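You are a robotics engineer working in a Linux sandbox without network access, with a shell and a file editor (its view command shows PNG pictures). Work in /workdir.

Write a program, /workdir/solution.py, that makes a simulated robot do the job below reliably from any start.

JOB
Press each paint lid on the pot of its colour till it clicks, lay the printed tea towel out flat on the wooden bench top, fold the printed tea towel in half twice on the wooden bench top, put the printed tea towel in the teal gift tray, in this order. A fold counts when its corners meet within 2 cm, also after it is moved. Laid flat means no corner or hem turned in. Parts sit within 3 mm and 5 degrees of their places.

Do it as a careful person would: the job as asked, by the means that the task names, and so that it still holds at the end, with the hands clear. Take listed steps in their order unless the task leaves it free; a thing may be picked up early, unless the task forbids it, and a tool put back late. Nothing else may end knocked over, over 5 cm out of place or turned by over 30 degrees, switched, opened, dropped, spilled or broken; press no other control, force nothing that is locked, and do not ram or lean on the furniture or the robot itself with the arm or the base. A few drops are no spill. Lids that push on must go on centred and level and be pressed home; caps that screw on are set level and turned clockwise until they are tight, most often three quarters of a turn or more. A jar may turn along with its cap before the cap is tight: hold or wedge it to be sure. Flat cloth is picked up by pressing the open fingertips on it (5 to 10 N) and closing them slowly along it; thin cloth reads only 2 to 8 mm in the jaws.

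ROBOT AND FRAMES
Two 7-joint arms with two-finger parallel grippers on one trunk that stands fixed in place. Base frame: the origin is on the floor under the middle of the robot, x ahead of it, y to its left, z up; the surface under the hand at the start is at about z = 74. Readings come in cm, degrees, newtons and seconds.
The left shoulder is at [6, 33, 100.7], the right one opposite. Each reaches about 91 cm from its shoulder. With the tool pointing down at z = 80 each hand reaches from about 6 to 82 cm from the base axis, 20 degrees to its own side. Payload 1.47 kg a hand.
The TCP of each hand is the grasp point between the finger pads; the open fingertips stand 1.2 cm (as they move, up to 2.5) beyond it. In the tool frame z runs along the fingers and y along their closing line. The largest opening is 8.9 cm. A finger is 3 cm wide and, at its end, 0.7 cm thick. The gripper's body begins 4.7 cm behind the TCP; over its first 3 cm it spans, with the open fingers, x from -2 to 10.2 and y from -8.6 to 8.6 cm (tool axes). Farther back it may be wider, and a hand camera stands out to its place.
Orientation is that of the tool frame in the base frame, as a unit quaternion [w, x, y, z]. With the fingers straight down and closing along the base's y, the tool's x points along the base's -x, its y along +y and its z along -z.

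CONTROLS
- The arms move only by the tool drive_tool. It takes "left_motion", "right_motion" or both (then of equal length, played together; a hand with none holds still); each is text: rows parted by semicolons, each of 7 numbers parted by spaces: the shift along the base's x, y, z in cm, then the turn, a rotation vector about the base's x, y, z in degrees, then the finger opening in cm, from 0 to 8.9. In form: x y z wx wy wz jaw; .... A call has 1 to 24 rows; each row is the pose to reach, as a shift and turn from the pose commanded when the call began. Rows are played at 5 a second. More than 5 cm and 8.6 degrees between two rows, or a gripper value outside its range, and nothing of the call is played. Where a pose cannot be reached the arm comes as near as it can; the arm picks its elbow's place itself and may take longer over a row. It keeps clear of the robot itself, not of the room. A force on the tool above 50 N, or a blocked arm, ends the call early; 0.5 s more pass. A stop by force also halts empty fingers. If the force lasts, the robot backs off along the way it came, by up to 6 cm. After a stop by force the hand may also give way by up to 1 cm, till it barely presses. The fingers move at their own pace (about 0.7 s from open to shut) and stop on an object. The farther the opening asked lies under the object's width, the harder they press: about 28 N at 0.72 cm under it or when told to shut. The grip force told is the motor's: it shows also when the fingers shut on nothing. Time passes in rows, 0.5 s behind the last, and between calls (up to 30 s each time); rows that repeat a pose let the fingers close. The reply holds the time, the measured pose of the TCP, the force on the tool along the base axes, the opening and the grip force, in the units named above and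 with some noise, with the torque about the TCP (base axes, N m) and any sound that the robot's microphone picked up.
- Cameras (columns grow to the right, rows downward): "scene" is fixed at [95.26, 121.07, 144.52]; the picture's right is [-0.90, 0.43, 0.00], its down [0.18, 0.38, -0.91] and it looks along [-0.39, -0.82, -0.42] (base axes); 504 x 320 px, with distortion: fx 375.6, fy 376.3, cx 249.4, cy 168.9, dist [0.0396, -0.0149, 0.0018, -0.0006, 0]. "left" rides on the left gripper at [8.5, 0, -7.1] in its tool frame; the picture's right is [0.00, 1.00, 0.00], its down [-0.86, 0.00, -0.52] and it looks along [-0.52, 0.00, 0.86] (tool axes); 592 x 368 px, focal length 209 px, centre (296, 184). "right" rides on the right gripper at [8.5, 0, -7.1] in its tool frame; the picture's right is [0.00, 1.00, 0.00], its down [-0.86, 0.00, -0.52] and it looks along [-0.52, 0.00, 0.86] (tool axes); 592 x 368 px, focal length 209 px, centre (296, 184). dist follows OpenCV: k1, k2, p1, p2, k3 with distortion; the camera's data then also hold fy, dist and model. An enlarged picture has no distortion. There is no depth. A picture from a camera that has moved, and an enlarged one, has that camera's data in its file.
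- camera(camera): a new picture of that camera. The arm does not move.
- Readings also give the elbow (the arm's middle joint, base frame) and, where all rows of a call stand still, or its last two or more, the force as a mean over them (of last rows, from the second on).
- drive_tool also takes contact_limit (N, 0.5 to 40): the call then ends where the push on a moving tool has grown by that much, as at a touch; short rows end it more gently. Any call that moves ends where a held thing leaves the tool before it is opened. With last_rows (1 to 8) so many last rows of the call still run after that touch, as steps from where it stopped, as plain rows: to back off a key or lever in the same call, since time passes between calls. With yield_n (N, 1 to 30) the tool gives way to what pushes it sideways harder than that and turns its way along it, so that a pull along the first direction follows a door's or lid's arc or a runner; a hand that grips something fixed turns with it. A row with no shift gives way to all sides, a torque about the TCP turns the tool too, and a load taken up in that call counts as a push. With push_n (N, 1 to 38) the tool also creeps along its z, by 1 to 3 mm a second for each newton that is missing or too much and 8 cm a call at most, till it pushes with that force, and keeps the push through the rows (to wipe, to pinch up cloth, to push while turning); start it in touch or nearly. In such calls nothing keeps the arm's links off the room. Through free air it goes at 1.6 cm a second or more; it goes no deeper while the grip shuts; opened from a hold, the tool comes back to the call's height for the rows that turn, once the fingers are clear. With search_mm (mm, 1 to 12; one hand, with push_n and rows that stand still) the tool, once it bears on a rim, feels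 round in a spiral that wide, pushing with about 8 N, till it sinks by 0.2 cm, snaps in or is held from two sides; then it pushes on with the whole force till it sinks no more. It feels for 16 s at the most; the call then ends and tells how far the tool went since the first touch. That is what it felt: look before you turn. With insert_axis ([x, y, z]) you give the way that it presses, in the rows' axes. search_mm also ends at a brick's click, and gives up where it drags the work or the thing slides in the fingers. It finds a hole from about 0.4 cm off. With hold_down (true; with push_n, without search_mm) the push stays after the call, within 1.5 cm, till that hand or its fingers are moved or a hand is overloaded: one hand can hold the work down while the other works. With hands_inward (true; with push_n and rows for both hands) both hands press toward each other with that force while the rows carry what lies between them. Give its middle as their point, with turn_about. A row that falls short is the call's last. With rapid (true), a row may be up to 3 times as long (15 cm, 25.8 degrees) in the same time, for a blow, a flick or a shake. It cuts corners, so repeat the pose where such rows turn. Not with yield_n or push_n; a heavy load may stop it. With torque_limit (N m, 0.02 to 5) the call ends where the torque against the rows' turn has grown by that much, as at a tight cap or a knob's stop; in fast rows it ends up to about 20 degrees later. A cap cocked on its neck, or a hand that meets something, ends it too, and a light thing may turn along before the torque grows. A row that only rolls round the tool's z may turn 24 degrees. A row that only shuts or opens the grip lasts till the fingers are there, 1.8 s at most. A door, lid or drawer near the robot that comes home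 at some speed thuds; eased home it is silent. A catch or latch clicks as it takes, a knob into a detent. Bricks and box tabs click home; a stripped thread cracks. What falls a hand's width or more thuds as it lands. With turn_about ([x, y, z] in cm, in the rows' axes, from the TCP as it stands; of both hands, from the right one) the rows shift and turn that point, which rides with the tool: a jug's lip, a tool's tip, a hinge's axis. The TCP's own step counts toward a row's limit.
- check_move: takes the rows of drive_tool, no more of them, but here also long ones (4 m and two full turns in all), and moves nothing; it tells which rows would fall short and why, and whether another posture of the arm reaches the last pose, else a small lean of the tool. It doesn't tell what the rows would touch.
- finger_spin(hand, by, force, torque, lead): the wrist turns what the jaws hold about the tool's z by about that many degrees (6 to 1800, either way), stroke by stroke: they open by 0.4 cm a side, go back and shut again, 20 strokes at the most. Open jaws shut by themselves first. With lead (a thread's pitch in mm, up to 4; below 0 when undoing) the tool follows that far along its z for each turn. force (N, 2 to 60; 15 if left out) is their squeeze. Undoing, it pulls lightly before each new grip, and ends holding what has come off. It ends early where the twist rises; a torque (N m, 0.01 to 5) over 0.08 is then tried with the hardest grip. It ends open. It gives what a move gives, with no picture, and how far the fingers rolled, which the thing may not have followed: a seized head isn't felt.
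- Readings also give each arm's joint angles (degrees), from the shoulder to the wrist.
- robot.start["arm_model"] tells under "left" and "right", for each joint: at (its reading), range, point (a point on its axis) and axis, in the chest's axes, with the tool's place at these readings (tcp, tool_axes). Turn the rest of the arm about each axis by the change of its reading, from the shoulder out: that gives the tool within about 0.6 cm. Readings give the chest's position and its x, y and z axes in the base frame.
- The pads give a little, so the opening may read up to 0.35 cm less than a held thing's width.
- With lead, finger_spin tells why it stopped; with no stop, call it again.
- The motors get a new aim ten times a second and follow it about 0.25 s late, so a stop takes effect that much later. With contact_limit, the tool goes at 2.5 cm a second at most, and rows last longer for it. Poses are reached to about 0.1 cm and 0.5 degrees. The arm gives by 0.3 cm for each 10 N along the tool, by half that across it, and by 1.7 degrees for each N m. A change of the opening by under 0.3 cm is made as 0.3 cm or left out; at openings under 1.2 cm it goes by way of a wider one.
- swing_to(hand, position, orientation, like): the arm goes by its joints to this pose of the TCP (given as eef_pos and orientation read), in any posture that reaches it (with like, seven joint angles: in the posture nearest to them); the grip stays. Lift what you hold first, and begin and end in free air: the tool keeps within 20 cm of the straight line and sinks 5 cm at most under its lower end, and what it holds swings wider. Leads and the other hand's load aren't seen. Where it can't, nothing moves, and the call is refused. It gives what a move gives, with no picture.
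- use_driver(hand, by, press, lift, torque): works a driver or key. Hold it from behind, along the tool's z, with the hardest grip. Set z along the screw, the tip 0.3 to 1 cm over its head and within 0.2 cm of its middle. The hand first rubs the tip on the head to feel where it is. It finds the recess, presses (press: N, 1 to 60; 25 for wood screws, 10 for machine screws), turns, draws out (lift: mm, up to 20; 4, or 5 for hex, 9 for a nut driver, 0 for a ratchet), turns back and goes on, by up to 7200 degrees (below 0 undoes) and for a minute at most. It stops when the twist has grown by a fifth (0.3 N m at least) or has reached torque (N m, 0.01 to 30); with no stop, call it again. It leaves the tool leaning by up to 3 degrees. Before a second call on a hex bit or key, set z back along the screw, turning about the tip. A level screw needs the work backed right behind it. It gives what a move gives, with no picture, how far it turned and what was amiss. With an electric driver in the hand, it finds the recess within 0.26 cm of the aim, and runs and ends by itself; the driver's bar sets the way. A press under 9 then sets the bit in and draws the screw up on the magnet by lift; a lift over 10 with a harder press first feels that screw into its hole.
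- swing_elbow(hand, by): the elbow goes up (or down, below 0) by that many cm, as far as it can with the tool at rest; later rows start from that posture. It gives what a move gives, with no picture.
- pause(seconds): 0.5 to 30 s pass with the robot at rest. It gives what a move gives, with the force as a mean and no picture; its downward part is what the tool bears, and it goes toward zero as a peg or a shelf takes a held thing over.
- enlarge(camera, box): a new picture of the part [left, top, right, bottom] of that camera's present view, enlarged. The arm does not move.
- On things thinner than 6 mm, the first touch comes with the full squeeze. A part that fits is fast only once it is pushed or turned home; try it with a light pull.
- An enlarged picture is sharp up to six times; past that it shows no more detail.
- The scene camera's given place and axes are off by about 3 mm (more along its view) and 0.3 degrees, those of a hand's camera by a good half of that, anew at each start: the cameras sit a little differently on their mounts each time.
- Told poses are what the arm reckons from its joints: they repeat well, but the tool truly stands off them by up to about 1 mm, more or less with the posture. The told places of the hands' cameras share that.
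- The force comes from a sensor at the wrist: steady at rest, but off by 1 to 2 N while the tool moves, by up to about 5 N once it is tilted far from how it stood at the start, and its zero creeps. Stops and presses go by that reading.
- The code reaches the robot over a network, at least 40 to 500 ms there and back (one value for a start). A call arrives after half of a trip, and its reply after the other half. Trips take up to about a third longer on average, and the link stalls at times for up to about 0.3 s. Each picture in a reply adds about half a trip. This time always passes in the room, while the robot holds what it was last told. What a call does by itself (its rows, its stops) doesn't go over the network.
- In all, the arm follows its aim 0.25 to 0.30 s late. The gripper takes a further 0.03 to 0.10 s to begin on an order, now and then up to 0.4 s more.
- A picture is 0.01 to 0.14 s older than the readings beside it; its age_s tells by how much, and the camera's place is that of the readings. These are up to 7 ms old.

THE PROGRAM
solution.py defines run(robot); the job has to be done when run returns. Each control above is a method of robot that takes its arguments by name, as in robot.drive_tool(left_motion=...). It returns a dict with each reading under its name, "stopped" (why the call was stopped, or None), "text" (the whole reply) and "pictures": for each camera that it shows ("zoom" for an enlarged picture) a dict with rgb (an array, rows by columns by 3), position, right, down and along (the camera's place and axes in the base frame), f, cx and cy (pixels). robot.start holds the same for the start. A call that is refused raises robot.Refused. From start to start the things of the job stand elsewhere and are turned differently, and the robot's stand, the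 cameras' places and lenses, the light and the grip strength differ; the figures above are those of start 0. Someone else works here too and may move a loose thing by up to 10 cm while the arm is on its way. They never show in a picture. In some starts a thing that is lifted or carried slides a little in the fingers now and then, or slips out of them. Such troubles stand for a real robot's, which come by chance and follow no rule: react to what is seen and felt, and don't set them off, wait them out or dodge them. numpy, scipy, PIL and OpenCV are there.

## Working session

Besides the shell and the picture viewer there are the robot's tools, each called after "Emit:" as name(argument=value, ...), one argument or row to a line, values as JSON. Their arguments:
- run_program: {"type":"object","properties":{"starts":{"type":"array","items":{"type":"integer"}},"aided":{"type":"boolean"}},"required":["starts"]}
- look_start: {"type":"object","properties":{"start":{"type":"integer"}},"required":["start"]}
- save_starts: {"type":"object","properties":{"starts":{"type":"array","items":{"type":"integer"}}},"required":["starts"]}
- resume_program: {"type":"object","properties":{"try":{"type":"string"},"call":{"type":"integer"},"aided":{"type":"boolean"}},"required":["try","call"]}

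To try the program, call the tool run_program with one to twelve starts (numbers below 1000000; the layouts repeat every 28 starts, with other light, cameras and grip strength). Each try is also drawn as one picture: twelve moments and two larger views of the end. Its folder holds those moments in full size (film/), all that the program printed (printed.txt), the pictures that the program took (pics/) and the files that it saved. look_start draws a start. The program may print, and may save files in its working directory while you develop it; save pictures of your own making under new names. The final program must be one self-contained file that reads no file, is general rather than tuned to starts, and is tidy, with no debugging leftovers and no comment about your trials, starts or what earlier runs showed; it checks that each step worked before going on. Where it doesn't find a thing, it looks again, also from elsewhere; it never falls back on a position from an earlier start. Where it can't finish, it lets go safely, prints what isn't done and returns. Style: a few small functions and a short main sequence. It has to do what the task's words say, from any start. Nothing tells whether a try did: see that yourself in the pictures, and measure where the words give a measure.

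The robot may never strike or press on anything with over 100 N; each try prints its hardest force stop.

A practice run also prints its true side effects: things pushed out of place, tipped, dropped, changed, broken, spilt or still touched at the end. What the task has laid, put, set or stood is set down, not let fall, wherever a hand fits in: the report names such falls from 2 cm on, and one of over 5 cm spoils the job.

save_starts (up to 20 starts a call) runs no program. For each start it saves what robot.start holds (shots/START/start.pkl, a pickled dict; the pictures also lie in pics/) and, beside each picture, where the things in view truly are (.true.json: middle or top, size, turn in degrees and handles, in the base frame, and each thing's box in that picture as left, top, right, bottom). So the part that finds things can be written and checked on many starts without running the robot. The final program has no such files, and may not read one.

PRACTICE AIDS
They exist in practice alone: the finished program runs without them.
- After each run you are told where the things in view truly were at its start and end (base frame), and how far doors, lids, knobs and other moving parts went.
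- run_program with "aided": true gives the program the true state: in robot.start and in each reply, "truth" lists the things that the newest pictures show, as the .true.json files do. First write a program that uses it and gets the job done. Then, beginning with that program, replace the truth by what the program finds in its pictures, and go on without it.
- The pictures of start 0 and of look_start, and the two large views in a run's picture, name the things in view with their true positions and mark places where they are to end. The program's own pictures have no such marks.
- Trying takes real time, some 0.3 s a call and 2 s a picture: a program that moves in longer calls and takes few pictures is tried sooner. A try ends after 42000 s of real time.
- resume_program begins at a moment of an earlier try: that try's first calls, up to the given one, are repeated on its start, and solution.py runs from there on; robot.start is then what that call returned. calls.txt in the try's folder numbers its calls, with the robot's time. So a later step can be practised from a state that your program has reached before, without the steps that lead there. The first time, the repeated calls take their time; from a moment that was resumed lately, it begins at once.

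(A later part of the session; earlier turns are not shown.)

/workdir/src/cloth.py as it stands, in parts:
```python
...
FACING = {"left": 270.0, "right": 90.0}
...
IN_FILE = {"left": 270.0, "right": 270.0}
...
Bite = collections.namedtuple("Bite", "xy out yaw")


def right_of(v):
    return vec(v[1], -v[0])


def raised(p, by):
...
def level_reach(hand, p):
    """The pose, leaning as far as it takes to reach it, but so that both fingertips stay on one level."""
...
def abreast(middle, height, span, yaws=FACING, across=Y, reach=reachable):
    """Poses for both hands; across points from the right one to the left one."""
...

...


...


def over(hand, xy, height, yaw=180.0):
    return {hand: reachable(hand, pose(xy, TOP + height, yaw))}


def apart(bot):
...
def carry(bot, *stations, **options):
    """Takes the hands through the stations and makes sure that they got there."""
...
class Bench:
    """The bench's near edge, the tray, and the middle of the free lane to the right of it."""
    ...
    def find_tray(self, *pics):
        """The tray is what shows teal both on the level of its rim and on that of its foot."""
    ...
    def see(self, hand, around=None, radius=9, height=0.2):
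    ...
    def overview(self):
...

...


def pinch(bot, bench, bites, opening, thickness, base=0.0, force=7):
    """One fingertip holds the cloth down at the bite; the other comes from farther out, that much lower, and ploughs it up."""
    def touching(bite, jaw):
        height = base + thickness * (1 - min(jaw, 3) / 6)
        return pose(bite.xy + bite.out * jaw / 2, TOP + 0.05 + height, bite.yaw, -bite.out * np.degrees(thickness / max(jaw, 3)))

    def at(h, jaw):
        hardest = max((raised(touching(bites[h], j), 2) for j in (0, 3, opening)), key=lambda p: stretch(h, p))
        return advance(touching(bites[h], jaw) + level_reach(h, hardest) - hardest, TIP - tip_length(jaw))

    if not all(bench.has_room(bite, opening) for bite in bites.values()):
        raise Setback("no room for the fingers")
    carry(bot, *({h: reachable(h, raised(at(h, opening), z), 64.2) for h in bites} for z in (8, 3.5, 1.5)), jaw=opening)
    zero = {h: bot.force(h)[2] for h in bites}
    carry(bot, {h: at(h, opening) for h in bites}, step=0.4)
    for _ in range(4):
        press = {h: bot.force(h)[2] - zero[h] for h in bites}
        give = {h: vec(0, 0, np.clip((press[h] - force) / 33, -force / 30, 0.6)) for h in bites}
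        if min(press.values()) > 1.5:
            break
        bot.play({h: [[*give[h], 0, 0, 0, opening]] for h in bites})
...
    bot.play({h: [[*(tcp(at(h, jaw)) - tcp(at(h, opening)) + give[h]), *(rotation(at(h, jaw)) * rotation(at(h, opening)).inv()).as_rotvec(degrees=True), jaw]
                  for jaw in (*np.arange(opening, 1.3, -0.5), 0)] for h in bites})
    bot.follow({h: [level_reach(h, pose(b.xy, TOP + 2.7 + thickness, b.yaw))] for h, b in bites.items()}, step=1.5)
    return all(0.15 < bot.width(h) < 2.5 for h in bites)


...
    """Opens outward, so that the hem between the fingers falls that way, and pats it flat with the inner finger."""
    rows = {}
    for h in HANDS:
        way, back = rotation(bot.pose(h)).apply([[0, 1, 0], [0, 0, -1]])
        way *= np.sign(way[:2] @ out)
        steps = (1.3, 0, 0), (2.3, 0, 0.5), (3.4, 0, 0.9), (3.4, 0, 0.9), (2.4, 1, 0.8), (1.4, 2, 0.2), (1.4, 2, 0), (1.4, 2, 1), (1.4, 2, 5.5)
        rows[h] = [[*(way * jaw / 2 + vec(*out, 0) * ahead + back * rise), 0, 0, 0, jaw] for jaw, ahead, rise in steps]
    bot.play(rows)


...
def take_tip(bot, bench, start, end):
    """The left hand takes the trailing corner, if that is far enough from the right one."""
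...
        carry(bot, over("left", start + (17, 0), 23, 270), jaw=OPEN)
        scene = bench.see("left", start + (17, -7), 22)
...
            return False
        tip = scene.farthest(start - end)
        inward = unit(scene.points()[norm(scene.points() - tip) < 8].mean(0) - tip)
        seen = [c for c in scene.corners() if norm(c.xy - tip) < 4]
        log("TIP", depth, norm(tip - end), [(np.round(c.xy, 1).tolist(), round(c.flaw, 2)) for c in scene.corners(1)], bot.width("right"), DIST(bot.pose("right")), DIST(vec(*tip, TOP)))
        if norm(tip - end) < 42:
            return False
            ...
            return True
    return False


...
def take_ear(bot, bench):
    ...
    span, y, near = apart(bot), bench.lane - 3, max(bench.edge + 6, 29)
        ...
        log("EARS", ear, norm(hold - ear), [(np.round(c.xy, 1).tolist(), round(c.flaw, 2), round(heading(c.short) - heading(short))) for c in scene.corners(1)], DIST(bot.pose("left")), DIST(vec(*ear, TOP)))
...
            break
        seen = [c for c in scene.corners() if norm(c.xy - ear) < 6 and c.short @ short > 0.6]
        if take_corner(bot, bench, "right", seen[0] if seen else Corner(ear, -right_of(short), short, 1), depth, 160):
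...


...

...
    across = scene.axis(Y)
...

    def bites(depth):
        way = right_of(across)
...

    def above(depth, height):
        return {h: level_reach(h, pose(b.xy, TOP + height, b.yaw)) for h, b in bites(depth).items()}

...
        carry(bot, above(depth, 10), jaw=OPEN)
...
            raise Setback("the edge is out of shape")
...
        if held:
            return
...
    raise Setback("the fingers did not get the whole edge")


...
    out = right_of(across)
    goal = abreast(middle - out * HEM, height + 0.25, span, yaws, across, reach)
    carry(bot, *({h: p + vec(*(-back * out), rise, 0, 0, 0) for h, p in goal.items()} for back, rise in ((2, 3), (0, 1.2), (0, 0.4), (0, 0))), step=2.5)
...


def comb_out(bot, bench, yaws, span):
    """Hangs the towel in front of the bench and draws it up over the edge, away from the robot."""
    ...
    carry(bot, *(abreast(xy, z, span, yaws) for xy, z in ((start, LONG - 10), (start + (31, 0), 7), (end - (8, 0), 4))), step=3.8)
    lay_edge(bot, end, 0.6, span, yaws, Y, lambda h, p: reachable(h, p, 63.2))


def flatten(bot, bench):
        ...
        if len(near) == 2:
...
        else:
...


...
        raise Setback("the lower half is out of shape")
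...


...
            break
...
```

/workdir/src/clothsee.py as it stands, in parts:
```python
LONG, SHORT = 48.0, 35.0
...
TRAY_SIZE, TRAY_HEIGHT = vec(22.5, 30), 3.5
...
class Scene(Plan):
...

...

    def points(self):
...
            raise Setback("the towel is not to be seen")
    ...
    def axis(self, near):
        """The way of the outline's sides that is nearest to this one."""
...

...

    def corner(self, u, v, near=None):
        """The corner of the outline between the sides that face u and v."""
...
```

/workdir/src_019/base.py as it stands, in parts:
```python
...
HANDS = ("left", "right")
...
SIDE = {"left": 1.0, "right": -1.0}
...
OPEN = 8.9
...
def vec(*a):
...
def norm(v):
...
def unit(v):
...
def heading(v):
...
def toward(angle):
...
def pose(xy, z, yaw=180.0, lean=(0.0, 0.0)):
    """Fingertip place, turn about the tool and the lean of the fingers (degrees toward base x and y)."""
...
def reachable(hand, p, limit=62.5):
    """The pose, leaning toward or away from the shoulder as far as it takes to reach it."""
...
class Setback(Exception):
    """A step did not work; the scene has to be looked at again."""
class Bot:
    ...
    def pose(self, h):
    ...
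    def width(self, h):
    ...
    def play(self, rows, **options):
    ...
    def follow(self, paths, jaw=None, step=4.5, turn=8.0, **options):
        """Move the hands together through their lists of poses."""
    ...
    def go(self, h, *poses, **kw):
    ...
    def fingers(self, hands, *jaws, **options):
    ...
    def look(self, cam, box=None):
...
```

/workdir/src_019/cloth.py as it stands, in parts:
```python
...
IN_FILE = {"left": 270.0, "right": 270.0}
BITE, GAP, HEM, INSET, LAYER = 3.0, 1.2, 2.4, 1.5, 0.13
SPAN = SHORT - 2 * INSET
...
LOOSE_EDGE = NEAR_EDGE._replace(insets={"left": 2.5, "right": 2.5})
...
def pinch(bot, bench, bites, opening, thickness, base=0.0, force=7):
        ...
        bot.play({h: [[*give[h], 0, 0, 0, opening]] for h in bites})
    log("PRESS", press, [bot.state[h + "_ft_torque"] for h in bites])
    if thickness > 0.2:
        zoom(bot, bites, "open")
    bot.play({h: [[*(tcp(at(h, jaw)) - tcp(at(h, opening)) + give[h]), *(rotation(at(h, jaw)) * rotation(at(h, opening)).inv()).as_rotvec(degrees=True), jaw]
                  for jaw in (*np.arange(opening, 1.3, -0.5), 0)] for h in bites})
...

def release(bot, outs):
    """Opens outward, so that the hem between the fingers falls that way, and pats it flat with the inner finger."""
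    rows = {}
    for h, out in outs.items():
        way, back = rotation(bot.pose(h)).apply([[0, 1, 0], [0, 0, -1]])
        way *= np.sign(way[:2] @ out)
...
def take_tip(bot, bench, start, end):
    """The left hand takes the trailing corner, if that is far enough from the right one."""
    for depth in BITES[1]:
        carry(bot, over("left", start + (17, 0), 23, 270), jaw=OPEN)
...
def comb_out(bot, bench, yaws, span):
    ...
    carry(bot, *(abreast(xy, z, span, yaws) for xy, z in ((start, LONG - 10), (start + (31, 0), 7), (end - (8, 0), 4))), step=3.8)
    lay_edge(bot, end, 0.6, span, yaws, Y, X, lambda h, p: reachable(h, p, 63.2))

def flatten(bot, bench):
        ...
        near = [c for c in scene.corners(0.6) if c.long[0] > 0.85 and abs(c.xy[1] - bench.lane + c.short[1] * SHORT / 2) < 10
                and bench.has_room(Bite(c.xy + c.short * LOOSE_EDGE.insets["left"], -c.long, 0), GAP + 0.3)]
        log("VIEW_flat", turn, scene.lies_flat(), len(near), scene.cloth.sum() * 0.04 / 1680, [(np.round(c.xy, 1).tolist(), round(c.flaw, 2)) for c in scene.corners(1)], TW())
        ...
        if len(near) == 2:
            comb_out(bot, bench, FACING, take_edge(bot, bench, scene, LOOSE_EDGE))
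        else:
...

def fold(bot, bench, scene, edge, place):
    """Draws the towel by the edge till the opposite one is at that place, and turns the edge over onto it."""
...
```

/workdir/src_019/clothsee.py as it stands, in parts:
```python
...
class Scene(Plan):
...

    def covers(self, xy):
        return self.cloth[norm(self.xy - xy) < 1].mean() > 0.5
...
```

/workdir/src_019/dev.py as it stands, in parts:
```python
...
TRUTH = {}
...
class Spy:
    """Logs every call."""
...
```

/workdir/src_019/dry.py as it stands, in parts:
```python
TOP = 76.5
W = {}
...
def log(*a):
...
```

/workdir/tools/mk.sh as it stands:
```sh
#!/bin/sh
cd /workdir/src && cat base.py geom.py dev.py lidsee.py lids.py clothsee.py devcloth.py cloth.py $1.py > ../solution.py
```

```bash
cd /workdir; cp -r src src_019; python - <<'EOF'
import re
s=open('src/cloth.py').read()
def cut(s,a,b):
    i=s.index(a); j=s.index(b,i) if b else len(s)
    return i,j
i,j=cut(s,'BITE, GAP, HEM','\n\n\ndef right_of')
s=s[:i]+'''BITES, GAP, HEM, INSET, LAYER = (3.0, 3.4, 3.8), 1.2, 2.1, 1.5, 0.13
SPAN, LOOSE_INSET = SHORT - 2 * INSET, 2.5
PLEAT, RIDGE, HANG = 7.0, 20.4, 14.8
Bite = collections.namedtuple("Bite", "xy out yaw")'''+s[j:]

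s=s.replace('''    log("PRESS", press, [bot.state[h + "_ft_torque"] for h in bites])
    if thickness > 0.2:
        zoom(bot, bites, "open")
''','''    log("PRESS", *press.values())
    if max(press.values()) > 35:
        raise Setback("the fingers stand on something")
''')

s=s.replace('''        scene = bench.see("left", start + (17, -7), 22)
        tip =''','''        scene = bench.see("left", start + (17, -7), 22)
        if scene.area() < 10:
            return False
        tip =''')
s=s.replace('BITES[1]','BITES')
s=s.replace('''        seen = [c for c in scene.corners() if norm(c.xy - ear) < 6''','''        if norm(ear - hold) < 21:
            break
        seen = [c for c in scene.corners() if norm(c.xy - ear) < 6''')

i,j=cut(s,'def take_edge','def comb_out')
s=s[:i]+'''def take_edge(bot, bench, scene, inset):
    """Lifts the near edge, that far from its two corners."""
    across = scene.axis(Y)
    ends = {h: scene.corner(-right_of(across), SIDE[h] * across) for h in HANDS}

    def bites(depth):
        way = right_of(across)
        return {h: Bite(ends[h] - SIDE[h] * across * inset + way * depth, -way, FACING[h] + heading(way)) for h in HANDS}

    def above(depth, height):
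        return {h: level_reach(h, pose(b.xy, TOP + height, b.yaw)) for h, b in bites(depth).items()}

    for depth in BITES:
        carry(bot, above(depth, 10), jaw=OPEN)
        ends, across = bench.corners_below(ends, -1, across)
        log("ENDS", depth, *ends.values(), TW())
        if across @ Y < 0.85 or norm(ends["left"] - ends["right"]) < 24:
            raise Setback("the edge is out of shape")
        held = pinch(bot, bench, bites(depth), depth + GAP, LAYER)
        zoom(bot, ["left"], "edge")
        log("HELD", held, *[bot.width(h) for h in HANDS], TW())
        if held:
            return
        carry(bot, above(depth - 0.6, 1.5), above(depth - 0.6, 0.4), step=1.5)
        release(bot, -right_of(across))
    raise Setback("the fingers did not get the whole edge")


def lay_edge(bot, middle, height, span, yaws, across, reach=level_reach):
    """Brings the held edge down there, moving away from the robot, and lets it go."""
    out = right_of(across)
    goal = abreast(middle - out * HEM, height + 0.25, span, yaws, across, reach)
    carry(bot, *({h: p + vec(*(-back * out), rise, 0, 0, 0) for h, p in goal.items()} for back, rise in ((2, 3), (0, 1.2), (0, 0.4), (0, 0))), step=2.5)
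    release(bot, out)


'''+s[j:]
s=s.replace('lay_edge(bot, end, 0.6, span, yaws, Y, X, lambda','lay_edge(bot, end, 0.6, span, yaws, Y, lambda')
s=s.replace('LOOSE_EDGE.insets["left"]','LOOSE_INSET')
s=s.replace('''            comb_out(bot, bench, FACING, take_edge(bot, bench, scene, LOOSE_EDGE))''','''            take_edge(bot, bench, scene, LOOSE_INSET)
            comb_out(bot, bench, FACING, SHORT - 2 * LOOSE_INSET)''')
i,j=cut(s,'    def corners_below','\n\n\ndef pinch')
s=s[:i]+'''    def corners_below(self, guesses, side, across):
        """Each hand's close view of the near (side -1) or far corner under it, and the way from the right one to the left one."""
        seen = {h: self.see(h, xy, height=0.3).corner(side * right_of(across), SIDE[h] * across) for h, xy in guesses.items()}
        return seen, unit(seen["left"] - seen["right"])'''+s[j:]
s=s.replace('''def release(bot, outs):''','''def release(bot, out):''').replace('''    for h, out in outs.items():
        way, back''','''    for h in HANDS:
        way, back''')
i,j=cut(s,'def fold(bot',None)
s=s[:i]+'''def fold_along(bot, bench, scene):
    """Draws the towel closer by its near corners and turns them over onto the far ones. Returns where the corners lie."""
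    middle, across = vec(max(bench.edge + 28, 55), np.clip(-16, bench.lane, bench.tray[1] - 34)), Y
    take_edge(bot, bench, scene, INSET)
    carry(bot, *(abreast(middle - X * back, height, SPAN) for back, height in ((36.2, 21), (22, 19.5), (8.4, 7))), step=3)
    corners, across = bench.corners_below({h: middle + SIDE[h] * Y * SHORT / 2 for h in HANDS}, 1, across)
    corners, across = bench.corners_below(corners, 1, across) if abs(across[0]) > 0.12 else (corners, across)
    log("TAILS", middle, *corners.values(), TW())
    if abs(norm(corners["left"] - corners["right"]) - SHORT) > 3:
        raise Setback("the lower half is out of shape")
    middle = (corners["left"] + corners["right"]) / 2
    lay_edge(bot, middle, 2 * LAYER + V["drop"], SPAN, FACING, across, leaning(-V["lean"] * right_of(across)))
    carry(bot, abreast(middle - right_of(across) * HEM, 10, SPAN, FACING, across), jaw=OPEN)
    after, _ = bench.corners_below(corners, 1, across)
    log("LAID", *after.values(), TW())
    return {h: (corners[h] + after[h]) / 2 for h in HANDS}


def take_ridge(bot, bench, corners):
    """Pinches both layers on the line that halves the towel: at the fold first, which raises a ridge, then at the open edge."""
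    across = unit(corners["left"] - corners["right"])
    way, middle = right_of(across), (corners["left"] + corners["right"]) / 2
    above = in_file(middle - way * LONG / 4, 10, way)
    carry(bot, above, jaw=OPEN)
    spine = bench.see("right", middle - way * 20, 22, 0.3).middle_of(-way) + way * 1.8
    log("SPINE", spine, (middle - spine) @ across, TW())
    spine += across * (np.clip(0.75 * (middle - spine) @ across, -1.5, 1.5) + V["offset"])
    if not pinch(bot, bench, {"right": Bite(spine, 0 * way, heading(way) + 180)}, PLEAT, 0, LAYER, 8):
        raise Setback("the fingers did not get the fold")
    carry(bot, {"right": pose(spine, TOP + V["ridge"], heading(way) + 180, above["right"][4:])})
    for inset, offset in ((2.2, V["offset"]), (2.2, V["offset"] + 0.6), (3.2, V["offset"])):
        bite = bench.see("left", middle - way * 4, 22, 0.3).middle_of(way) - way * inset + across * offset
        log("OPENEDGE", bite, (bite - middle) @ across, bot.width("right"), TW())
        if (bite - spine) @ way < 17:
            break
        pinch(bot, bench, {"left": Bite(bite, 0 * way, heading(way) + 180)}, PLEAT, 0, LAYER, 12)
        zoom(bot, ["left"], "ridge")
        log("RIDGE", bot.width("left"), TW())
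        if 0.33 < bot.width("left") < 0.85:
            return (bite + spine) / 2, way
        carry(bot, {"left": raised(bot.pose("left"), -1.8)})
        bot.fingers(["left"], PLEAT)
        carry(bot, {"left": above["left"]}, jaw=OPEN)
    raise Setback("the fingers did not get both layers")


def draw_over(bot, rim, across, wall, floor, distance):
    """Hangs the folded towel before a rim that stands as high as wall, draws it over that and lets it go that far behind it."""
    way, radius = right_of(across), HANG - 2.4
    path = [(-3, wall + HANG + 2.5), (-3, wall + radius), *(toward(a) * radius + (0, wall) for a in (90, 60, 30)),
            (distance - 1, floor + 4.2), (distance, floor + 3), (distance, floor + V["release"])]
    stations = [abreast(rim + way * ahead, height, RIDGE, IN_FILE, across, leaning(-20 * way)) for ahead, height in path]
    carry(bot, stations[0], step=3.5)
    bot.look("scene"); log("HUNG", TW())
    carry(bot, *stations[1:], step=2.5)
    bot.look("left"); log("DOWN", TW())
    bot.play({h: [[*(way * jaw / 2), rise, 0, 0, 0, jaw] for jaw, rise in ((1.4, 0), (2, 0.2), (2.8, 0.5), (2.8, 1.5), (2.8, 3), (2.8, 6))] for h in HANDS})


def fold_across(bot, bench, corners):
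    """Lifts the towel by its middle line, so that the halves hang together, and lays it down on the bench."""
    middle, way = take_ridge(bot, bench, corners)
    start, rim = middle - 5 * way, vec(bench.edge, min(bench.lane + 6, bench.tray[1] - 33))
    carry(bot, in_file(start, HANG + 2.5, way), step=2.5)
    bot.look("scene"); log("UP", TW())
    carry(bot, *(abreast(start + (rim + 3 * X - start) * k * k, HANG + 2.5, RIDGE, IN_FILE, toward(90 * k + heading(way) * (1 - k))) for k in np.linspace(0.2, 1, 5)), step=3.5)
    draw_over(bot, rim, Y, -1, 0, HANG + 4)


def put_in_tray(bot, bench, scene):
    across = scene.axis(Y)
    way = right_of(across)
    near, far = np.percentile(scene.points() @ way, (2, 98))
    middle = across * np.percentile(scene.points() @ across, (2, 98)).mean() + way * (near + 14)
    log("QUARTER", middle, far - near, heading(way))
    held = pinch(bot, bench, {h: Bite(middle + SIDE[h] * across * RIDGE / 2, way, IN_FILE[h] + heading(way)) for h in HANDS}, 5, 0.3, 0.15, 3)
    zoom(bot, HANDS, "spine")
    log("SPINEHELD", *[bot.width(h) for h in HANDS], TW())
    if not held:
        raise Setback("the fingers did not get the folded towel")
    carry(bot, *(abreast(middle - way * back, height, RIDGE, IN_FILE, across) for back, height in ((3, 9), (8, HANG), (9, HANG + 7))), step=3)
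    rim = bench.tray - right_of(bench.tray_way) * TRAY_SIZE[0] / 2
    draw_over(bot, rim, bench.tray_way, TRAY_HEIGHT, 0.4, HANG + 2.4)


def let_go(bot, bench):
    """Lays down in the lane whatever the hands still hold, and lifts them clear."""
    def lift(hands):
        bot.follow({h: [reachable(h, raised(bot.pose(h), max(0, TOP + 14 - bot.pose(h)[2])) + vec(0, SIDE[h] * aside, 0, 0, 0, 0)) for aside in (0, 10)] for h in hands})

    holding = [h for h in HANDS if bot.jaw[h] == 0 and bot.width(h) > 0.08]
    if holding and max(bot.pose(h)[2] for h in holding) > TOP + 8:
        middle = np.mean([bot.pose(h)[:2] for h in HANDS], 0)
        spread = {h: (bot.pose(h)[:2] - middle) * min(1, 45 / apart(bot)) for h in HANDS}
        bot.follow({h: [reachable(h, pose(vec(bench.edge + ahead, bench.lane + 3) + spread[h], TOP + height, bot.pose(h)[3]))
                        for ahead, height in ((16, 42), (36, 25), (36, 5))] for h in HANDS})
    bot.fingers(HANDS, 4)
    lift(HANDS)


def pack_towel(bot, bench):
    scene = flatten(bot, bench)
    fold_across(bot, bench, fold_along(bot, bench, scene))
    carry(bot, over("left", bot.pose("left")[:2] - (16, 0), 12, 270), jaw=OPEN)
    bot.look("left"); log("FOLDED", TW())
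    carry(bot, bench.post | over("right", (bench.edge + 14, bench.lane + 6), 22), jaw=OPEN)
    bench.find_tray(bot.look("left"))
    put_in_tray(bot, bench, bench.see("right", height=0.6))
    carry(bot, over("left", bench.tray + (0, 2), 22, 270) | over("right", (bench.edge + 20, bench.lane - 5), 24), jaw=OPEN)
    bot.look("left"); log("END", TW())
'''
s=s.replace('''def over(hand, xy''','''def leaning(lean):
    """A way to reach that starts from this lean."""
    return lambda hand, p: level_reach(hand, p + vec(0, 0, 0, 0, *lean))


def in_file(middle, height, way):
    """The left hand behind the right one, both leaning alike so that the wrists keep apart."""
    lean = abreast(middle, height, RIDGE, IN_FILE, way, level_reach)["left"][4:]
    return abreast(middle, height, RIDGE, IN_FILE, way, leaning(lean))


def over(hand, xy''')
open('src/cloth.py','w').write(s)

s=open('src/clothsee.py').read()
s=s.replace('''    def points(self):
        if self.cloth.sum() * self.cell ** 2 < 4:''','''    def area(self):
        return self.cloth.sum() * self.cell ** 2

    def points(self):
        if self.area() < 4:''')
i,j=cut(s,'    def covers','    def corner(')
s=s[:i]+'''    def middle_of(self, out):
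        """The middle of the side that faces this way."""
        depth, place = np.array([out, right_of(out)]) @ self.points().T
        middle = np.percentile(place[abs(depth.max() - depth - 6) < 2], (1, 99)).mean()
        return right_of(out) * middle + out * np.percentile(depth[abs(abs(place - middle) - 3.5) < 0.7], 99)

'''+s[j:]
open('src/clothsee.py','w').write(s)
EOF
cat > src/devcloth.py <<'EOF'


V = {"drop": 0.0, "lean": 0.0, "offset": -0.3, "ridge": 3.0, "release": 1.8}


def TW():
    t = TRUTH.get("printed tea towel", {})
    if "own_corners" not in t:
        return ""
    c = np.array(t["own_corners"])
    return "TW " + " ".join("(%.1f %.1f %.1f)" % (p[0], p[1], p[2] - 74) for p in c) + " xy %.1f xyz %.1f open %s top %.1f" % (
        norm((c[:, None] - c)[..., :2]).max(), norm(c[:, None] - c).max(), t.get("lies_open"), t["top_z"] - 74)


def DIST(p):
    return norm(np.array(TRUTH.get("printed tea towel", {}).get("own_corners", [[0, 0, 0]])) - p[:3]).round(1)


def zoom(bot, hands, tag):
    for h in hands:
        bot.look(h, (166, 130, 426, 292))
    log("Z_" + tag, *[bot.width(h) for h in hands])


def GOOD_ENOUGH(turn):
    return turn >= 3 and TRUTH.get("printed tea towel", {}).get("lies_open", 0) >= 0.93
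EOF
cat src/dry.py tmp/t6.py tools/fake.py; sed -n 1,60p tools/ik.py
```

```text
TOP = 76.5
W = {}
_log = log
_init = Plan.__init__
Bot.width = lambda self, h: 0.2
zoom = lambda *a: None


def fake_look(self, cam, box=None):
    if cam == "scene":
        return None
    p = self.pose(cam); R = rotation(p)
    return dict(position=tcp(p) + R.apply([8.5, 0, -7.1]), right=R.apply([0, 1, 0]), down=R.apply([-.856, 0, -.517]), along=R.apply([-.517, 0, .856]), f=209, cx=296, cy=184, rgb=np.zeros((240, 592, 3), np.uint8))


Bot.look = fake_look


def paint(self, pic, z, low, high, cell):
    _init(self, pic, z, low, high, cell)
    xy = self.xy; rgb = self.rgb
    rgb[:] = 60
    rgb[xy[..., 0] > W["xn"]] = (140, 110, 88)
    rgb[(abs(xy - W["tray"]) < TRAY_SIZE / 2).all(-1)] = (20, 130, 140)
    o, u, v, a, b = W["towel"]
    q = (xy - o) @ np.array([u, v]).T
    m = (q > 0).all(-1) & (q < (a, b)).all(-1)
    rgb[m] = 235
    rgb[m & (norm((q - STARS[0] + (5.33, 3.5)) % (10.67, 7) - (5.33, 3.5)) < 1.2)] = (50, 80, 190)
    rgb[m & (norm((q - HEARTS[0] + (5.33, 3.5)) % (10.67, 7) - (5.33, 3.5)) < 1.2) & (q[..., 1] > 3) & (q[..., 1] < 32)] = (200, 50, 50)
    rgb[~self.seen] = 0


Plan.__init__ = paint


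def log(*a):
    _log(*a)
    b = W.get("bench"); k = str(a[0])
    if k.startswith("#") and b:
        _log("    elbows", b.bot.state["left_elbow"], b.bot.state["right_elbow"], b.bot.state["left_joint angles"], b.bot.state["right_joint angles"])
    if k == "PRESS":
        W["n"] += 1
        if W["n"] == 1:
            W["towel"] = vec(b.edge + 24, b.lane + 2), toward(25), toward(115), 33, 14
        if W["n"] == 2:
            W["towel"] = vec(b.edge + 16, b.lane - 5), toward(-20), toward(70), 33, 14
        if W["n"] == 3:
            s = 1 if START % 2 else -1
            W["towel"] = vec(b.edge + 7, min(b.lane + 10, 0) - 4), toward(-20 - 36 * s), toward(-20 + 54 * s), 30, 20
        if W["n"] == 4:
            W["towel"] = vec(max(b.edge + 4, 29) + 27, b.lane + 2), toward(234), toward(144), 30, 30
        if W["n"] == 5:
            W["towel"] = vec(max(b.edge + 4, 27), b.lane - 17.5), X, Y, 40, 35
        if W["n"] == 6:
            W["towel"] = vec(max(b.edge + 3, 26), b.lane - 17.5), X, Y, 48, 35
        if W["n"] == 7:
            W["towel"] = vec(max(b.edge + 3, 32), b.lane - 17.5), X, Y, 24, 35
        if W["n"] == 8:
            W["towel"] = vec(max(b.edge + 3, 32), max(b.lane - 17.5, -max(17, 37 - b.tray[1]))), X, Y, 24, 17.5
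            Scene.covers = lambda *a: False


def run(robot):
    try:
        bot = Bot(Spy(robot))
        W.update(xn=TRUTH["wooden bench top"]["top"][0] - 40, tray=vec(*TRUTH["towel tray"]["top"][:2]), n=0)
        W["towel"] = vec(*TRUTH["printed tea towel"]["centre"][:2]) - (10, 7), X, Y, 20, 14
        W["bench"] = bench = Bench(bot)
        log("BENCH", bench.edge, bench.lane, bench.tray, bench.tray_way)
        bot.go("right", pose((38, -46), 114, 340), pose((58, bench.lane - 36), 85, 180))
        pack_towel(bot, bench)
        log("DONE")
    except Exception:
        log(_tb.format_exc())

wood_colour = lambda pic: (np.log(145 / 93), np.log(93))
import sys; sys.path.insert(0,'tools')
from fake import *
g={}; exec(open('solution.py').read(),g)
g['run'](Fake(int(sys.argv[1])))
"""Kinematic stand-in for the robot: catches coding slips and row-limit refusals before a real try."""
import sys; sys.path.insert(0,'/workdir/tools')
from common import *
from scipy.spatial.transform import Rotation as Rot
class Fake:
    class Refused(Exception): pass
    def __init__(s,k):
        s.start=start(k); s.start['truth']=list(truth(k).values()); s.st=dict(s.start); s.t=0
    def drive_tool(s,**kw):
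        st=dict(s.st); lim=3 if kw.get('rapid') else 1
        for h in('left','right'):
            if h+'_motion' not in kw: continue
            rows=np.array([[float(v) for v in r.split()] for r in kw[h+'_motion'].split(';')])
            assert len(rows)<=24 and rows[:,6].min()>=0 and rows[:,6].max()<=8.9
            pr=np.zeros(7)
            for r in rows:
                assert np.linalg.norm(r[:3]-pr[:3])<=5*lim,(h,r,pr)
                assert np.degrees((Rot.from_rotvec(r[3:6],degrees=True)*Rot.from_rotvec(pr[3:6],degrees=True).inv()).magnitude())<=8.6*lim,(h,r,pr)
                j=list(st[h+'_joint angles']); j[6]+=(1 if h=='left' else -1)*(Rot.from_rotvec(r[3:6],degrees=True)*Rot.from_rotvec(pr[3:6],degrees=True).inv()).as_rotvec(degrees=True)[2]; st[h+'_joint angles']=j
                pr=r
            st[h+'_eef_pos']=list(np.array(st[h+'_eef_pos'])+pr[:3])
            w,x,y,z=st[h+'_orientation']; q=(Rot.from_rotvec(pr[3:6],degrees=True)*Rot.from_quat([x,y,z,w])).as_quat(); st[h+'_orientation']=[q[3],*q[:3]]
            st[h+'_width']=max(pr[6],0.3)
        s.t+=len(rows)*.2+.8; st['time_s']=s.t; s.st=st
        return st
    def swing_elbow(s,**k): return s.st
    def _pic(s,camera):
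        return dict(s.start['pictures'][camera])
    def camera(s,camera): return {'pictures':{camera:s._pic(camera)}}
    def enlarge(s,camera,box): return {'pictures':{'zoom':s._pic(camera)}}
import sys; sys.path.insert(0,'/workdir/tools')
from common import *
from scipy.spatial.transform import Rotation as Rot
from scipy.optimize import least_squares
G=src('base')
S=start(0); M=S['arm_model']
def joints(h): return [dict(at=a,range=r,point=p,axis=x) for a,r,p,x in zip(*(M[h][k] for k in ('at','range','point','axis')))]
def fk(h,q):
    R=np.eye(3); t=np.zeros(3)
    for j,a in zip(joints(h),q):
        r=Rot.from_rotvec(np.array(j['axis'])*(a-j['at']),degrees=True).as_matrix(); p=np.array(j['point'])
        t=t+R@(p-r@p); R=R@r
    return R@np.array(M[h]['tcp'])+t+[0,0,100.73], R@np.array(M[h]['tool_axes']).T
def ik(h,p,q0=None):
    J=joints(h); lo,hi=np.array([j['range'] for j in J]).T
    q0=np.clip(q0 if q0 is not None else [0,0,0,110,0,70,0],lo+1,hi-1); T=G['tcp'](p); Rg=G['rotation'](p).as_matrix()
    def f(q):
        t,R=fk(h,q); return np.r_[t-T,20*Rot.from_matrix(R@Rg.T).as_rotvec(),1e-4*(q-q0)]
    r=least_squares(f,q0,bounds=(lo,hi),max_nfev=60); return r.x,np.linalg.norm(r.fun[:6])
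if __name__=='__main__':
    print([j['range'] for j in joints('right')])
    for z in (74,85,100,115):
        for lean in (0,15,-15):
            print(z,lean,[(r,round(ik('right',G['pose']((6+r,-33),z,180,(lean,0)))[1],1)) for r in (10,13,16,19,22,25,28)])
```

```bash
cd /workdir; grep -n "^def " src/cloth.py | tail -12; python - <<'EOF'
s=open('src/dry.py').read()
i=s.index('        if W["n"] == 7:'); j=s.index('\n\ndef run')
s=s[:i]+'''        if W["n"] == 7:
            W["towel"] = vec(max(b.edge + 4, 31), np.clip(-16, b.lane, b.tray[1] - 34) - 17.5), X, Y, 24, 35
        if W["n"] == 9:
            W["towel"] = vec(b.edge + 4, min(b.lane + 6, b.tray[1] - 33) - 12), X, Y, 17.5, 24
'''+s[j:]
s=s.replace('Bot.width = lambda self, h: 0.2','Bot.width = lambda self, h: 0.4')
open('src/dry.py','w').write(s)
s=open('src/cloth.py').read()
s=s.replace('''def pack_towel(bot, bench):
    scene = flatten(bot, bench)
''','''def pack_towel(bot, bench, scene=None):
    scene = scene or flatten(bot, bench)
''')
open('src/cloth.py','w').write(s)
EOF
cat > src/e16.py <<'EOF'


def run(robot):
    try:
        bot = Bot(Spy(robot))
        bench = Bench(bot)
        V.update(lean=30, drop=0.3)
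        pack_towel(bot, bench, bench.overview())
    except Exception:
        log(_tb.format_exc())
EOF
tools/mk.sh dry; for k in 24 18; do python tmp/t6.py $k 2>&1 | grep -vE "elbows|PIC" | cut -c1-200 | tail -42; done
```

```text
271:def untwist(bot, bench):
284:def take_edge(bot, bench, scene, inset):
312:def lay_edge(bot, middle, height, span, yaws, across, reach=level_reach):
320:def comb_out(bot, bench, yaws, span):
330:def flatten(bot, bench):
348:def fold_along(bot, bench, scene):
366:def take_ridge(bot, bench, corners):
394:def draw_over(bot, rim, across, wall, floor, distance):
407:def fold_across(bot, bench, corners):
417:def put_in_tray(bot, bench, scene):
433:def let_go(bot, bench):
448:def pack_towel(bot, bench):
#117 [8] t=244.8  l n=4 [52.7, -11.05, 77.58, 180.0, -0.0, -0.0] F[0.0, 0.0, 0.0] w0.40 j7=28 |   
#118 [8] t=246.4  l n=4 [52.7, -11.05, 76.08, 180.0, -0.0, -0.0] F[0.0, 0.0, 0.0] w0.40 j7=28 |   
#119 [8] t=247.4  l n=1 [52.7, -11.05, 75.71, 180.0, -0.0, -0.0] F[0.0, 0.0, 0.0] w0.40 j7=28 |   
#120 [8] t=248.4  l n=1 [52.7, -11.05, 75.35, 180.0, -0.0, -0.0] F[0.0, 0.0, 0.0] w0.40 j7=28 |   
#121 [8] t=249.4  l n=1 [52.7, -11.05, 74.99, 180.0, -0.0, -0.0] F[0.0, 0.0, 0.0] w0.40 j7=28 |   
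#122 [8] t=250.4  l n=1 [52.7, -11.05, 74.62, 180.0, -0.0, -0.0] F[0.0, 0.0, 0.0] w0.40 j7=28 |   
PRESS 0.0
#123 [8] t=253.8  l n=13 [52.7, -11.05, 74.84, 180.0, -0.0, -0.0] F[0.0, 0.0, 0.0] w0.40 j7=28 |   
#124 [8] t=255.2  l n=3 [52.7, -11.05, 79.2, 180.0, -0.0, -0.0] F[0.0, 0.0, 0.0] w0.40 j7=28 |   
RIDGE 0.4 TW (67.9 40.7 0.1) (60.5 40.2 0.1) (64.6 36.1 0.8) (66.4 40.2 1.3) xy 7.4 xyz 7.4 open 0.21 top 6.3
#125 [8] t=257.4  l n=7 [48.05, -11.05, 93.8, 180.0, -0.0, -0.0] F[0.0, 0.0, 0.0] w0.40 j7=28 | r n=7 [27.65, -11.05, 93.8, 180.0, 0.0, -0.0] F[0.0, 0.0, 0.0] w0.40 j7=44 |   
UP TW (67.9 40.7 0.1) (60.5 40.2 0.1) (64.6 36.1 0.8) (66.4 40.2 1.3) xy 7.4 xyz 7.4 open 0.21 top 6.3
#126 [8] t=261.2  l n=15 [25.4, 5.5, 93.8, 270.0, 0.0, -0.0] F[0.0, 0.0, 0.0] w0.40 j7=118 | r n=15 [25.4, -14.9, 93.8, 270.0, 0.0, 0.0] F[0.0, 0.0, 0.0] w0.40 j7=-45 |   
#127 [8] t=262.6  l n=3 [19.4, 5.5, 92.8, 270.0, -20.0, -0.0] F[0.0, 0.0, 0.0] w0.40 j7=118 | r n=3 [19.4, -14.9, 92.8, 270.0, -20.0, 0.0] F[0.0, 0.0, 0.0] w0.40 j7=-45 |   
HUNG TW (67.9 40.7 0.1) (60.5 40.2 0.1) (64.6 36.1 0.8) (66.4 40.2 1.3) xy 7.4 xyz 7.4 open 0.21 top 6.3
#128 [8] t=266.4  l n=15 [41.2, 5.5, 78.3, 270.0, -20.0, -0.0] F[0.0, 0.0, 0.0] w0.40 j7=118 | r n=15 [41.2, -14.9, 78.3, 270.0, -20.0, 0.0] F[0.0, 0.0, 0.0] w0.40 j7=-45 |   
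DOWN TW (67.9 40.7 0.1) (60.5 40.2 0.1) (64.6 36.1 0.8) (66.4 40.2 1.3) xy 7.4 xyz 7.4 open 0.21 top 6.3
#129 [8] t=268.4  l n=6 [42.6, 5.5, 84.3, 270.0, -20.0, -0.0] F[0.0, 0.0, 0.0] w0.40 j7=118 | r n=6 [42.6, -14.9, 84.3, 270.0, -20.0, 0.0] F[0.0, 0.0, 0.0] w0.40 j7=-45 |   
#130 [8] t=270.0  l n=4 [26.6, 5.5, 88.5, 270.0, 0.0, -0.0] F[0.0, 0.0, 0.0] w0.40 j7=118 |   
FOLDED TW (67.9 40.7 0.1) (60.5 40.2 0.1) (64.6 36.1 0.8) (66.4 40.2 1.3) xy 7.4 xyz 7.4 open 0.21 top 6.3
#131 [8] t=273.2  l n=12 [48.0, 25.0, 118.5, 180.0, -0.0, -0.0] F[0.0, 0.0, 0.0] w0.40 j7=28 | r n=12 [36.4, -4.7, 98.5, 180.0, 0.0, 0.0] F[0.0, 0.0, 0.0] w0.40 j7=42 |   
TRAYSEEN [35.1, 28.3] [29.8, 22.2] 90.0 [35.1, 28.4, 74.4] -92.0
QUARTER [40.8, -4.8] 16.8 -0.0
#132 [9] t=277.0  l n=15 [43.29, 5.4, 78.16, 270.0, -3.44, -0.0] F[0.0, 0.0, 0.0] w0.40 j7=118 | r n=15 [43.29, -15.0, 78.16, 270.0, -3.44, 0.0] F[0.0, 0.0, 0.0] w0.40 j7=-47 |   
#133 [9] t=278.6  l n=4 [43.29, 5.4, 76.66, 270.0, -3.44, -0.0] F[0.0, 0.0, 0.0] w0.40 j7=118 | r n=4 [43.29, -15.0, 76.66, 270.0, -3.44, 0.0] F[0.0, 0.0, 0.0] w0.40 j7=-47 |   
#134 [9] t=279.6  l n=1 [43.29, 5.4, 76.57, 270.0, -3.44, -0.0] F[0.0, 0.0, 0.0] w0.40 j7=118 | r n=1 [43.29, -15.0, 76.57, 270.0, -3.44, 0.0] F[0.0, 0.0, 0.0] w0.40 j7=-47 |   
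#135 [9] t=280.6  l n=1 [43.29, 5.4, 76.48, 270.0, -3.44, -0.0] F[0.0, 0.0, 0.0] w0.40 j7=118 | r n=1 [43.29, -15.0, 76.48, 270.0, -3.44, 0.0] F[0.0, 0.0, 0.0] w0.40 j7=-47 |   
#136 [9] t=281.6  l n=1 [43.29, 5.4, 76.39, 270.0, -3.44, -0.0] F[0.0, 0.0, 0.0] w0.40 j7=118 | r n=1 [43.29, -15.0, 76.39, 270.0, -3.44, 0.0] F[0.0, 0.0, 0.0] w0.40 j7=-47 |   
#137 [9] t=282.6  l n=1 [43.29, 5.4, 76.3, 270.0, -3.44, -0.0] F[0.0, 0.0, 0.0] w0.40 j7=118 | r n=1 [43.29, -15.0, 76.3, 270.0, -3.44, 0.0] F[0.0, 0.0, 0.0] w0.40 j7=-47 |   
PRESS 0.0 0.0
#138 [9] t=285.2  l n=9 [40.8, 5.4, 76.52, 270.0, -5.73, -0.0] F[0.0, 0.0, 0.0] w0.40 j7=118 | r n=9 [40.8, -15.0, 76.52, 270.0, -5.73, 0.0] F[0.0, 0.0, 0.0] w0.40 j7=-47 |   
#139 [9] t=286.4  l n=2 [40.8, 5.4, 79.5, 270.0, 0.0, -0.0] F[0.0, 0.0, 0.0] w0.40 j7=118 | r n=2 [40.8, -15.0, 79.5, 270.0, -0.0, 0.0] F[0.0, 0.0, 0.0] w0.40 j7=-47 |   
SPINEHELD 0.4 0.4 TW (67.9 40.7 0.1) (60.5 40.2 0.1) (64.6 36.1 0.8) (66.4 40.2 1.3) xy 7.4 xyz 7.4 open 0.21 top 6.3
#140 [9] t=289.0  l n=9 [31.8, 5.4, 98.3, 270.0, 0.0, -0.0] F[0.0, 0.0, 0.0] w0.40 j7=118 | r n=9 [31.8, -15.0, 98.3, 270.0, -0.0, 0.0] F[0.0, 0.0, 0.0] w0.40 j7=-47 |   
#141 [9] t=291.8  l n=10 [20.85, 38.5, 97.3, 270.0, -20.0, -0.0] F[0.0, 0.0, 0.0] w0.40 j7=118 | r n=10 [20.85, 18.1, 97.3, 270.0, -20.0, 0.0] F[0.0, 0.0, 0.0] w0.40 j7=-47 |   
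HUNG TW (67.9 40.7 0.1) (60.5 40.2 0.1) (64.6 36.1 0.8) (66.4 40.2 1.3) xy 7.4 xyz 7.4 open 0.21 top 6.3
#142 [9] t=295.6  l n=15 [41.05, 38.5, 78.7, 270.0, -20.0, -0.0] F[0.0, 0.0, 0.0] w0.40 j7=118 | r n=15 [41.05, 18.1, 78.7, 270.0, -20.0, 0.0] F[0.0, 0.0, 0.0] w0.40 j7=-47 |   
DOWN TW (67.9 40.7 0.1) (60.5 40.2 0.1) (64.6 36.1 0.8) (66.4 40.2 1.3) xy 7.4 xyz 7.4 open 0.21 top 6.3
#143 [9] t=297.6  l n=6 [42.45, 38.5, 84.7, 270.0, -20.0, -0.0] F[0.0, 0.0, 0.0] w0.40 j7=118 | r n=6 [42.45, 18.1, 84.7, 270.0, -20.0, 0.0] F[0.0, 0.0, 0.0] w0.40 j7=-47 |   
#144 [9] t=300.8  l n=12 [35.1, 30.3, 98.5, 270.0, 0.0, -0.0] F[0.0, 0.0, 0.0] w0.40 j7=118 | r n=12 [42.4, -15.7, 100.5, 180.0, -0.0, -0.0] F[0.0, 0.0, 0.0] w0.40 j7=40 |   
END TW (67.9 40.7 0.1) (60.5 40.2 0.1) (64.6 36.1 0.8) (66.4 40.2 1.3) xy 7.4 xyz 7.4 open 0.21 top 6.3
DONE
#118 [8] t=255.6  l n=4 [58.25, -21.6, 77.87, 180.0, 14.0, 0.0] F[0.0, 0.0, 0.0] w0.40 j7=47 |   
#119 [8] t=257.2  l n=4 [58.25, -21.6, 76.37, 180.0, 14.0, 0.0] F[0.0, 0.0, 0.0] w0.40 j7=47 |   
#120 [8] t=258.2  l n=1 [58.25, -21.6, 76.01, 180.0, 14.0, 0.0] F[0.0, 0.0, 0.0] w0.40 j7=47 |   
#121 [8] t=259.2  l n=1 [58.25, -21.6, 75.65, 180.0, 14.0, 0.0] F[0.0, 0.0, 0.0] w0.40 j7=47 |   
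#122 [8] t=260.2  l n=1 [58.25, -21.6, 75.28, 180.0, 14.0, 0.0] F[0.0, 0.0, 0.0] w0.40 j7=47 |   
#123 [8] t=261.2  l n=1 [58.25, -21.6, 74.92, 180.0, 14.0, 0.0] F[0.0, 0.0, 0.0] w0.40 j7=47 |   
PRESS 0.0
#124 [8] t=264.6  l n=13 [58.11, -21.6, 75.12, 180.0, 14.0, 0.0] F[0.0, 0.0, 0.0] w0.40 j7=47 |   
#125 [8] t=266.0  l n=3 [58.1, -21.6, 79.48, 180.0, 14.0, 0.0] F[0.0, 0.0, 0.0] w0.40 j7=47 |   
RIDGE 0.4 TW (79.5 23.2 0.1) (72.5 25.7 0.1) (74.6 20.3 0.8) (77.9 23.3 1.2) xy 7.4 xyz 7.4 open 0.21 top 6.3
#126 [8] t=268.2  l n=7 [53.35, -21.6, 93.8, 180.0, 14.0, 0.0] F[0.0, 0.0, 0.0] w0.40 j7=47 | r n=7 [32.95, -21.6, 93.8, 180.0, 14.0, -0.0] F[0.0, 0.0, 0.0] w0.40 j7=-61 |   
UP TW (79.5 23.2 0.1) (72.5 25.7 0.1) (74.6 20.3 0.8) (77.9 23.3 1.2) xy 7.4 xyz 7.4 open 0.21 top 6.3
#127 [8] t=272.0  l n=15 [35.4, -10.1, 93.8, 270.0, -0.0, -0.0] F[0.0, 0.0, 0.0] w0.40 j7=136 | r n=15 [35.4, -30.5, 93.8, 270.0, 0.0, -0.0] F[0.0, 0.0, 0.0] w0.40 j7=-151 |   
#128 [8] t=273.4  l n=3 [29.4, -10.1, 92.8, 270.0, -20.0, 0.0] F[0.0, 0.0, 0.0] w0.40 j7=136 | r n=3 [29.4, -30.5, 92.8, 270.0, -20.0, -0.0] F[0.0, 0.0, 0.0] w0.40 j7=-151 |   
HUNG TW (79.5 23.2 0.1) (72.5 25.7 0.1) (74.6 20.3 0.8) (77.9 23.3 1.2) xy 7.4 xyz 7.4 open 0.21 top 6.3
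#129 [8] t=277.2  l n=15 [51.2, -10.1, 78.3, 270.0, -20.0, 0.0] F[0.0, 0.0, 0.0] w0.40 j7=136 | r n=15 [51.2, -30.5, 78.3, 270.0, -20.0, -0.0] F[0.0, 0.0, 0.0] w0.40 j7=-151 |   
DOWN TW (79.5 23.2 0.1) (72.5 25.7 0.1) (74.6 20.3 0.8) (77.9 23.3 1.2) xy 7.4 xyz 7.4 open 0.21 top 6.3
#130 [8] t=279.2  l n=6 [52.6, -10.1, 84.3, 270.0, -20.0, 0.0] F[0.0, 0.0, 0.0] w0.40 j7=136 | r n=6 [52.6, -30.5, 84.3, 270.0, -20.0, -0.0] F[0.0, 0.0, 0.0] w0.40 j7=-151 |   
#131 [8] t=280.8  l n=4 [36.6, -10.1, 88.5, 270.0, -0.0, 0.0] F[0.0, 0.0, 0.0] w0.40 j7=136 |   
FOLDED TW (79.5 23.2 0.1) (72.5 25.7 0.1) (74.6 20.3 0.8) (77.9 23.3 1.2) xy 7.4 xyz 7.4 open 0.21 top 6.3
#132 [8] t=284.0  l n=12 [48.0, 25.0, 118.5, 180.0, 0.0, 0.0] F[0.0, 0.0, 0.0] w0.40 j7=46 | r n=12 [46.4, -20.3, 98.5, 180.0, 0.0, 0.0] F[0.0, 0.0, 0.0] w0.40 j7=-62 |   
TRAYSEEN [46.3, 12.7] [29.8, 22.2] 90.0 [46.3, 12.8, 74.4] -94.0
QUARTER [50.6, -20.4] 17.0 -0.0
#133 [8] t=287.8  l n=15 [53.09, -10.2, 78.16, 270.0, -3.44, 0.0] F[0.0, 0.0, 0.0] w0.40 j7=136 | r n=15 [53.09, -30.6, 78.16, 270.0, -3.44, -0.0] F[0.0, 0.0, 0.0] w0.40 j7=-152 |   
#134 [8] t=289.4  l n=4 [53.09, -10.2, 76.66, 270.0, -3.44, 0.0] F[0.0, 0.0, 0.0] w0.40 j7=136 | r n=4 [53.09, -30.6, 76.66, 270.0, -3.44, -0.0] F[0.0, 0.0, 0.0] w0.40 j7=-152 |   
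#135 [8] t=290.4  l n=1 [53.09, -10.2, 76.57, 270.0, -3.44, 0.0] F[0.0, 0.0, 0.0] w0.40 j7=136 | r n=1 [53.09, -30.6, 76.57, 270.0, -3.44, -0.0] F[0.0, 0.0, 0.0] w0.40 j7=-152 |   
#136 [8] t=291.4  l n=1 [53.09, -10.2, 76.48, 270.0, -3.44, 0.0] F[0.0, 0.0, 0.0] w0.40 j7=136 | r n=1 [53.09, -30.6, 76.48, 270.0, -3.44, -0.0] F[0.0, 0.0, 0.0] w0.40 j7=-152 |   
#137 [8] t=292.4  l n=1 [53.09, -10.2, 76.39, 270.0, -3.44, 0.0] F[0.0, 0.0, 0.0] w0.40 j7=136 | r n=1 [53.09, -30.6, 76.39, 270.0, -3.44, -0.0] F[0.0, 0.0, 0.0] w0.40 j7=-152 |   
#138 [8] t=293.4  l n=1 [53.09, -10.2, 76.3, 270.0, -3.44, 0.0] F[0.0, 0.0, 0.0] w0.40 j7=136 | r n=1 [53.09, -30.6, 76.3, 270.0, -3.44, -0.0] F[0.0, 0.0, 0.0] w0.40 j7=-152 |   
PRESS 0.0 0.0
#139 [8] t=296.0  l n=9 [50.6, -10.2, 76.52, 270.0, -5.73, 0.0] F[0.0, 0.0, 0.0] w0.40 j7=136 | r n=9 [50.6, -30.6, 76.52, 270.0, -5.73, -0.0] F[0.0, 0.0, 0.0] w0.40 j7=-152 |   
#140 [8] t=297.2  l n=2 [50.6, -10.2, 79.5, 270.0, 0.0, 0.0] F[0.0, 0.0, 0.0] w0.40 j7=136 | r n=2 [50.6, -30.6, 79.5, 270.0, -0.0, -0.0] F[0.0, 0.0, 0.0] w0.40 j7=-152 |   
SPINEHELD 0.4 0.4 TW (79.5 23.2 0.1) (72.5 25.7 0.1) (74.6 20.3 0.8) (77.9 23.3 1.2) xy 7.4 xyz 7.4 open 0.21 top 6.3
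#141 [8] t=299.8  l n=9 [41.6, -10.2, 98.3, 270.0, 0.0, 0.0] F[0.0, 0.0, 0.0] w0.40 j7=136 | r n=9 [41.6, -30.6, 98.3, 270.0, -0.0, -0.0] F[0.0, 0.0, 0.0] w0.40 j7=-152 |   
#142 [9] t=302.6  l n=10 [32.05, 22.9, 97.3, 270.0, -20.0, 0.0] F[0.0, 0.0, 0.0] w0.40 j7=136 | r n=10 [32.05, 2.5, 97.3, 270.0, -20.0, -0.0] F[0.0, 0.0, 0.0] w0.40 j7=-152 |   
HUNG TW (79.5 23.2 0.1) (72.5 25.7 0.1) (74.6 20.3 0.8) (77.9 23.3 1.2) xy 7.4 xyz 7.4 open 0.21 top 6.3
#143 [9] t=306.4  l n=15 [52.25, 22.9, 78.7, 270.0, -20.0, 0.0] F[0.0, 0.0, 0.0] w0.40 j7=136 | r n=15 [52.25, 2.5, 78.7, 270.0, -20.0, -0.0] F[0.0, 0.0, 0.0] w0.40 j7=-152 |   
DOWN TW (79.5 23.2 0.1) (72.5 25.7 0.1) (74.6 20.3 0.8) (77.9 23.3 1.2) xy 7.4 xyz 7.4 open 0.21 top 6.3
#144 [9] t=308.4  l n=6 [53.65, 22.9, 84.7, 270.0, -20.0, 0.0] F[0.0, 0.0, 0.0] w0.40 j7=136 | r n=6 [53.65, 2.5, 84.7, 270.0, -20.0, -0.0] F[0.0, 0.0, 0.0] w0.40 j7=-152 |   
#145 [9] t=311.6  l n=12 [46.3, 14.7, 98.5, 270.0, 0.0, 0.0] F[0.0, 0.0, 0.0] w0.40 j7=136 | r n=12 [52.4, -31.3, 100.5, 180.0, 0.0, -0.0] F[0.0, 0.0, 0.0] w0.40 j7=-64 |   
END TW (79.5 23.2 0.1) (72.5 25.7 0.1) (74.6 20.3 0.8) (77.9 23.3 1.2) xy 7.4 xyz 7.4 open 0.21 top 6.3
DONE
```

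```bash
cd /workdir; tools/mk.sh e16
```

```text
(no output)
```

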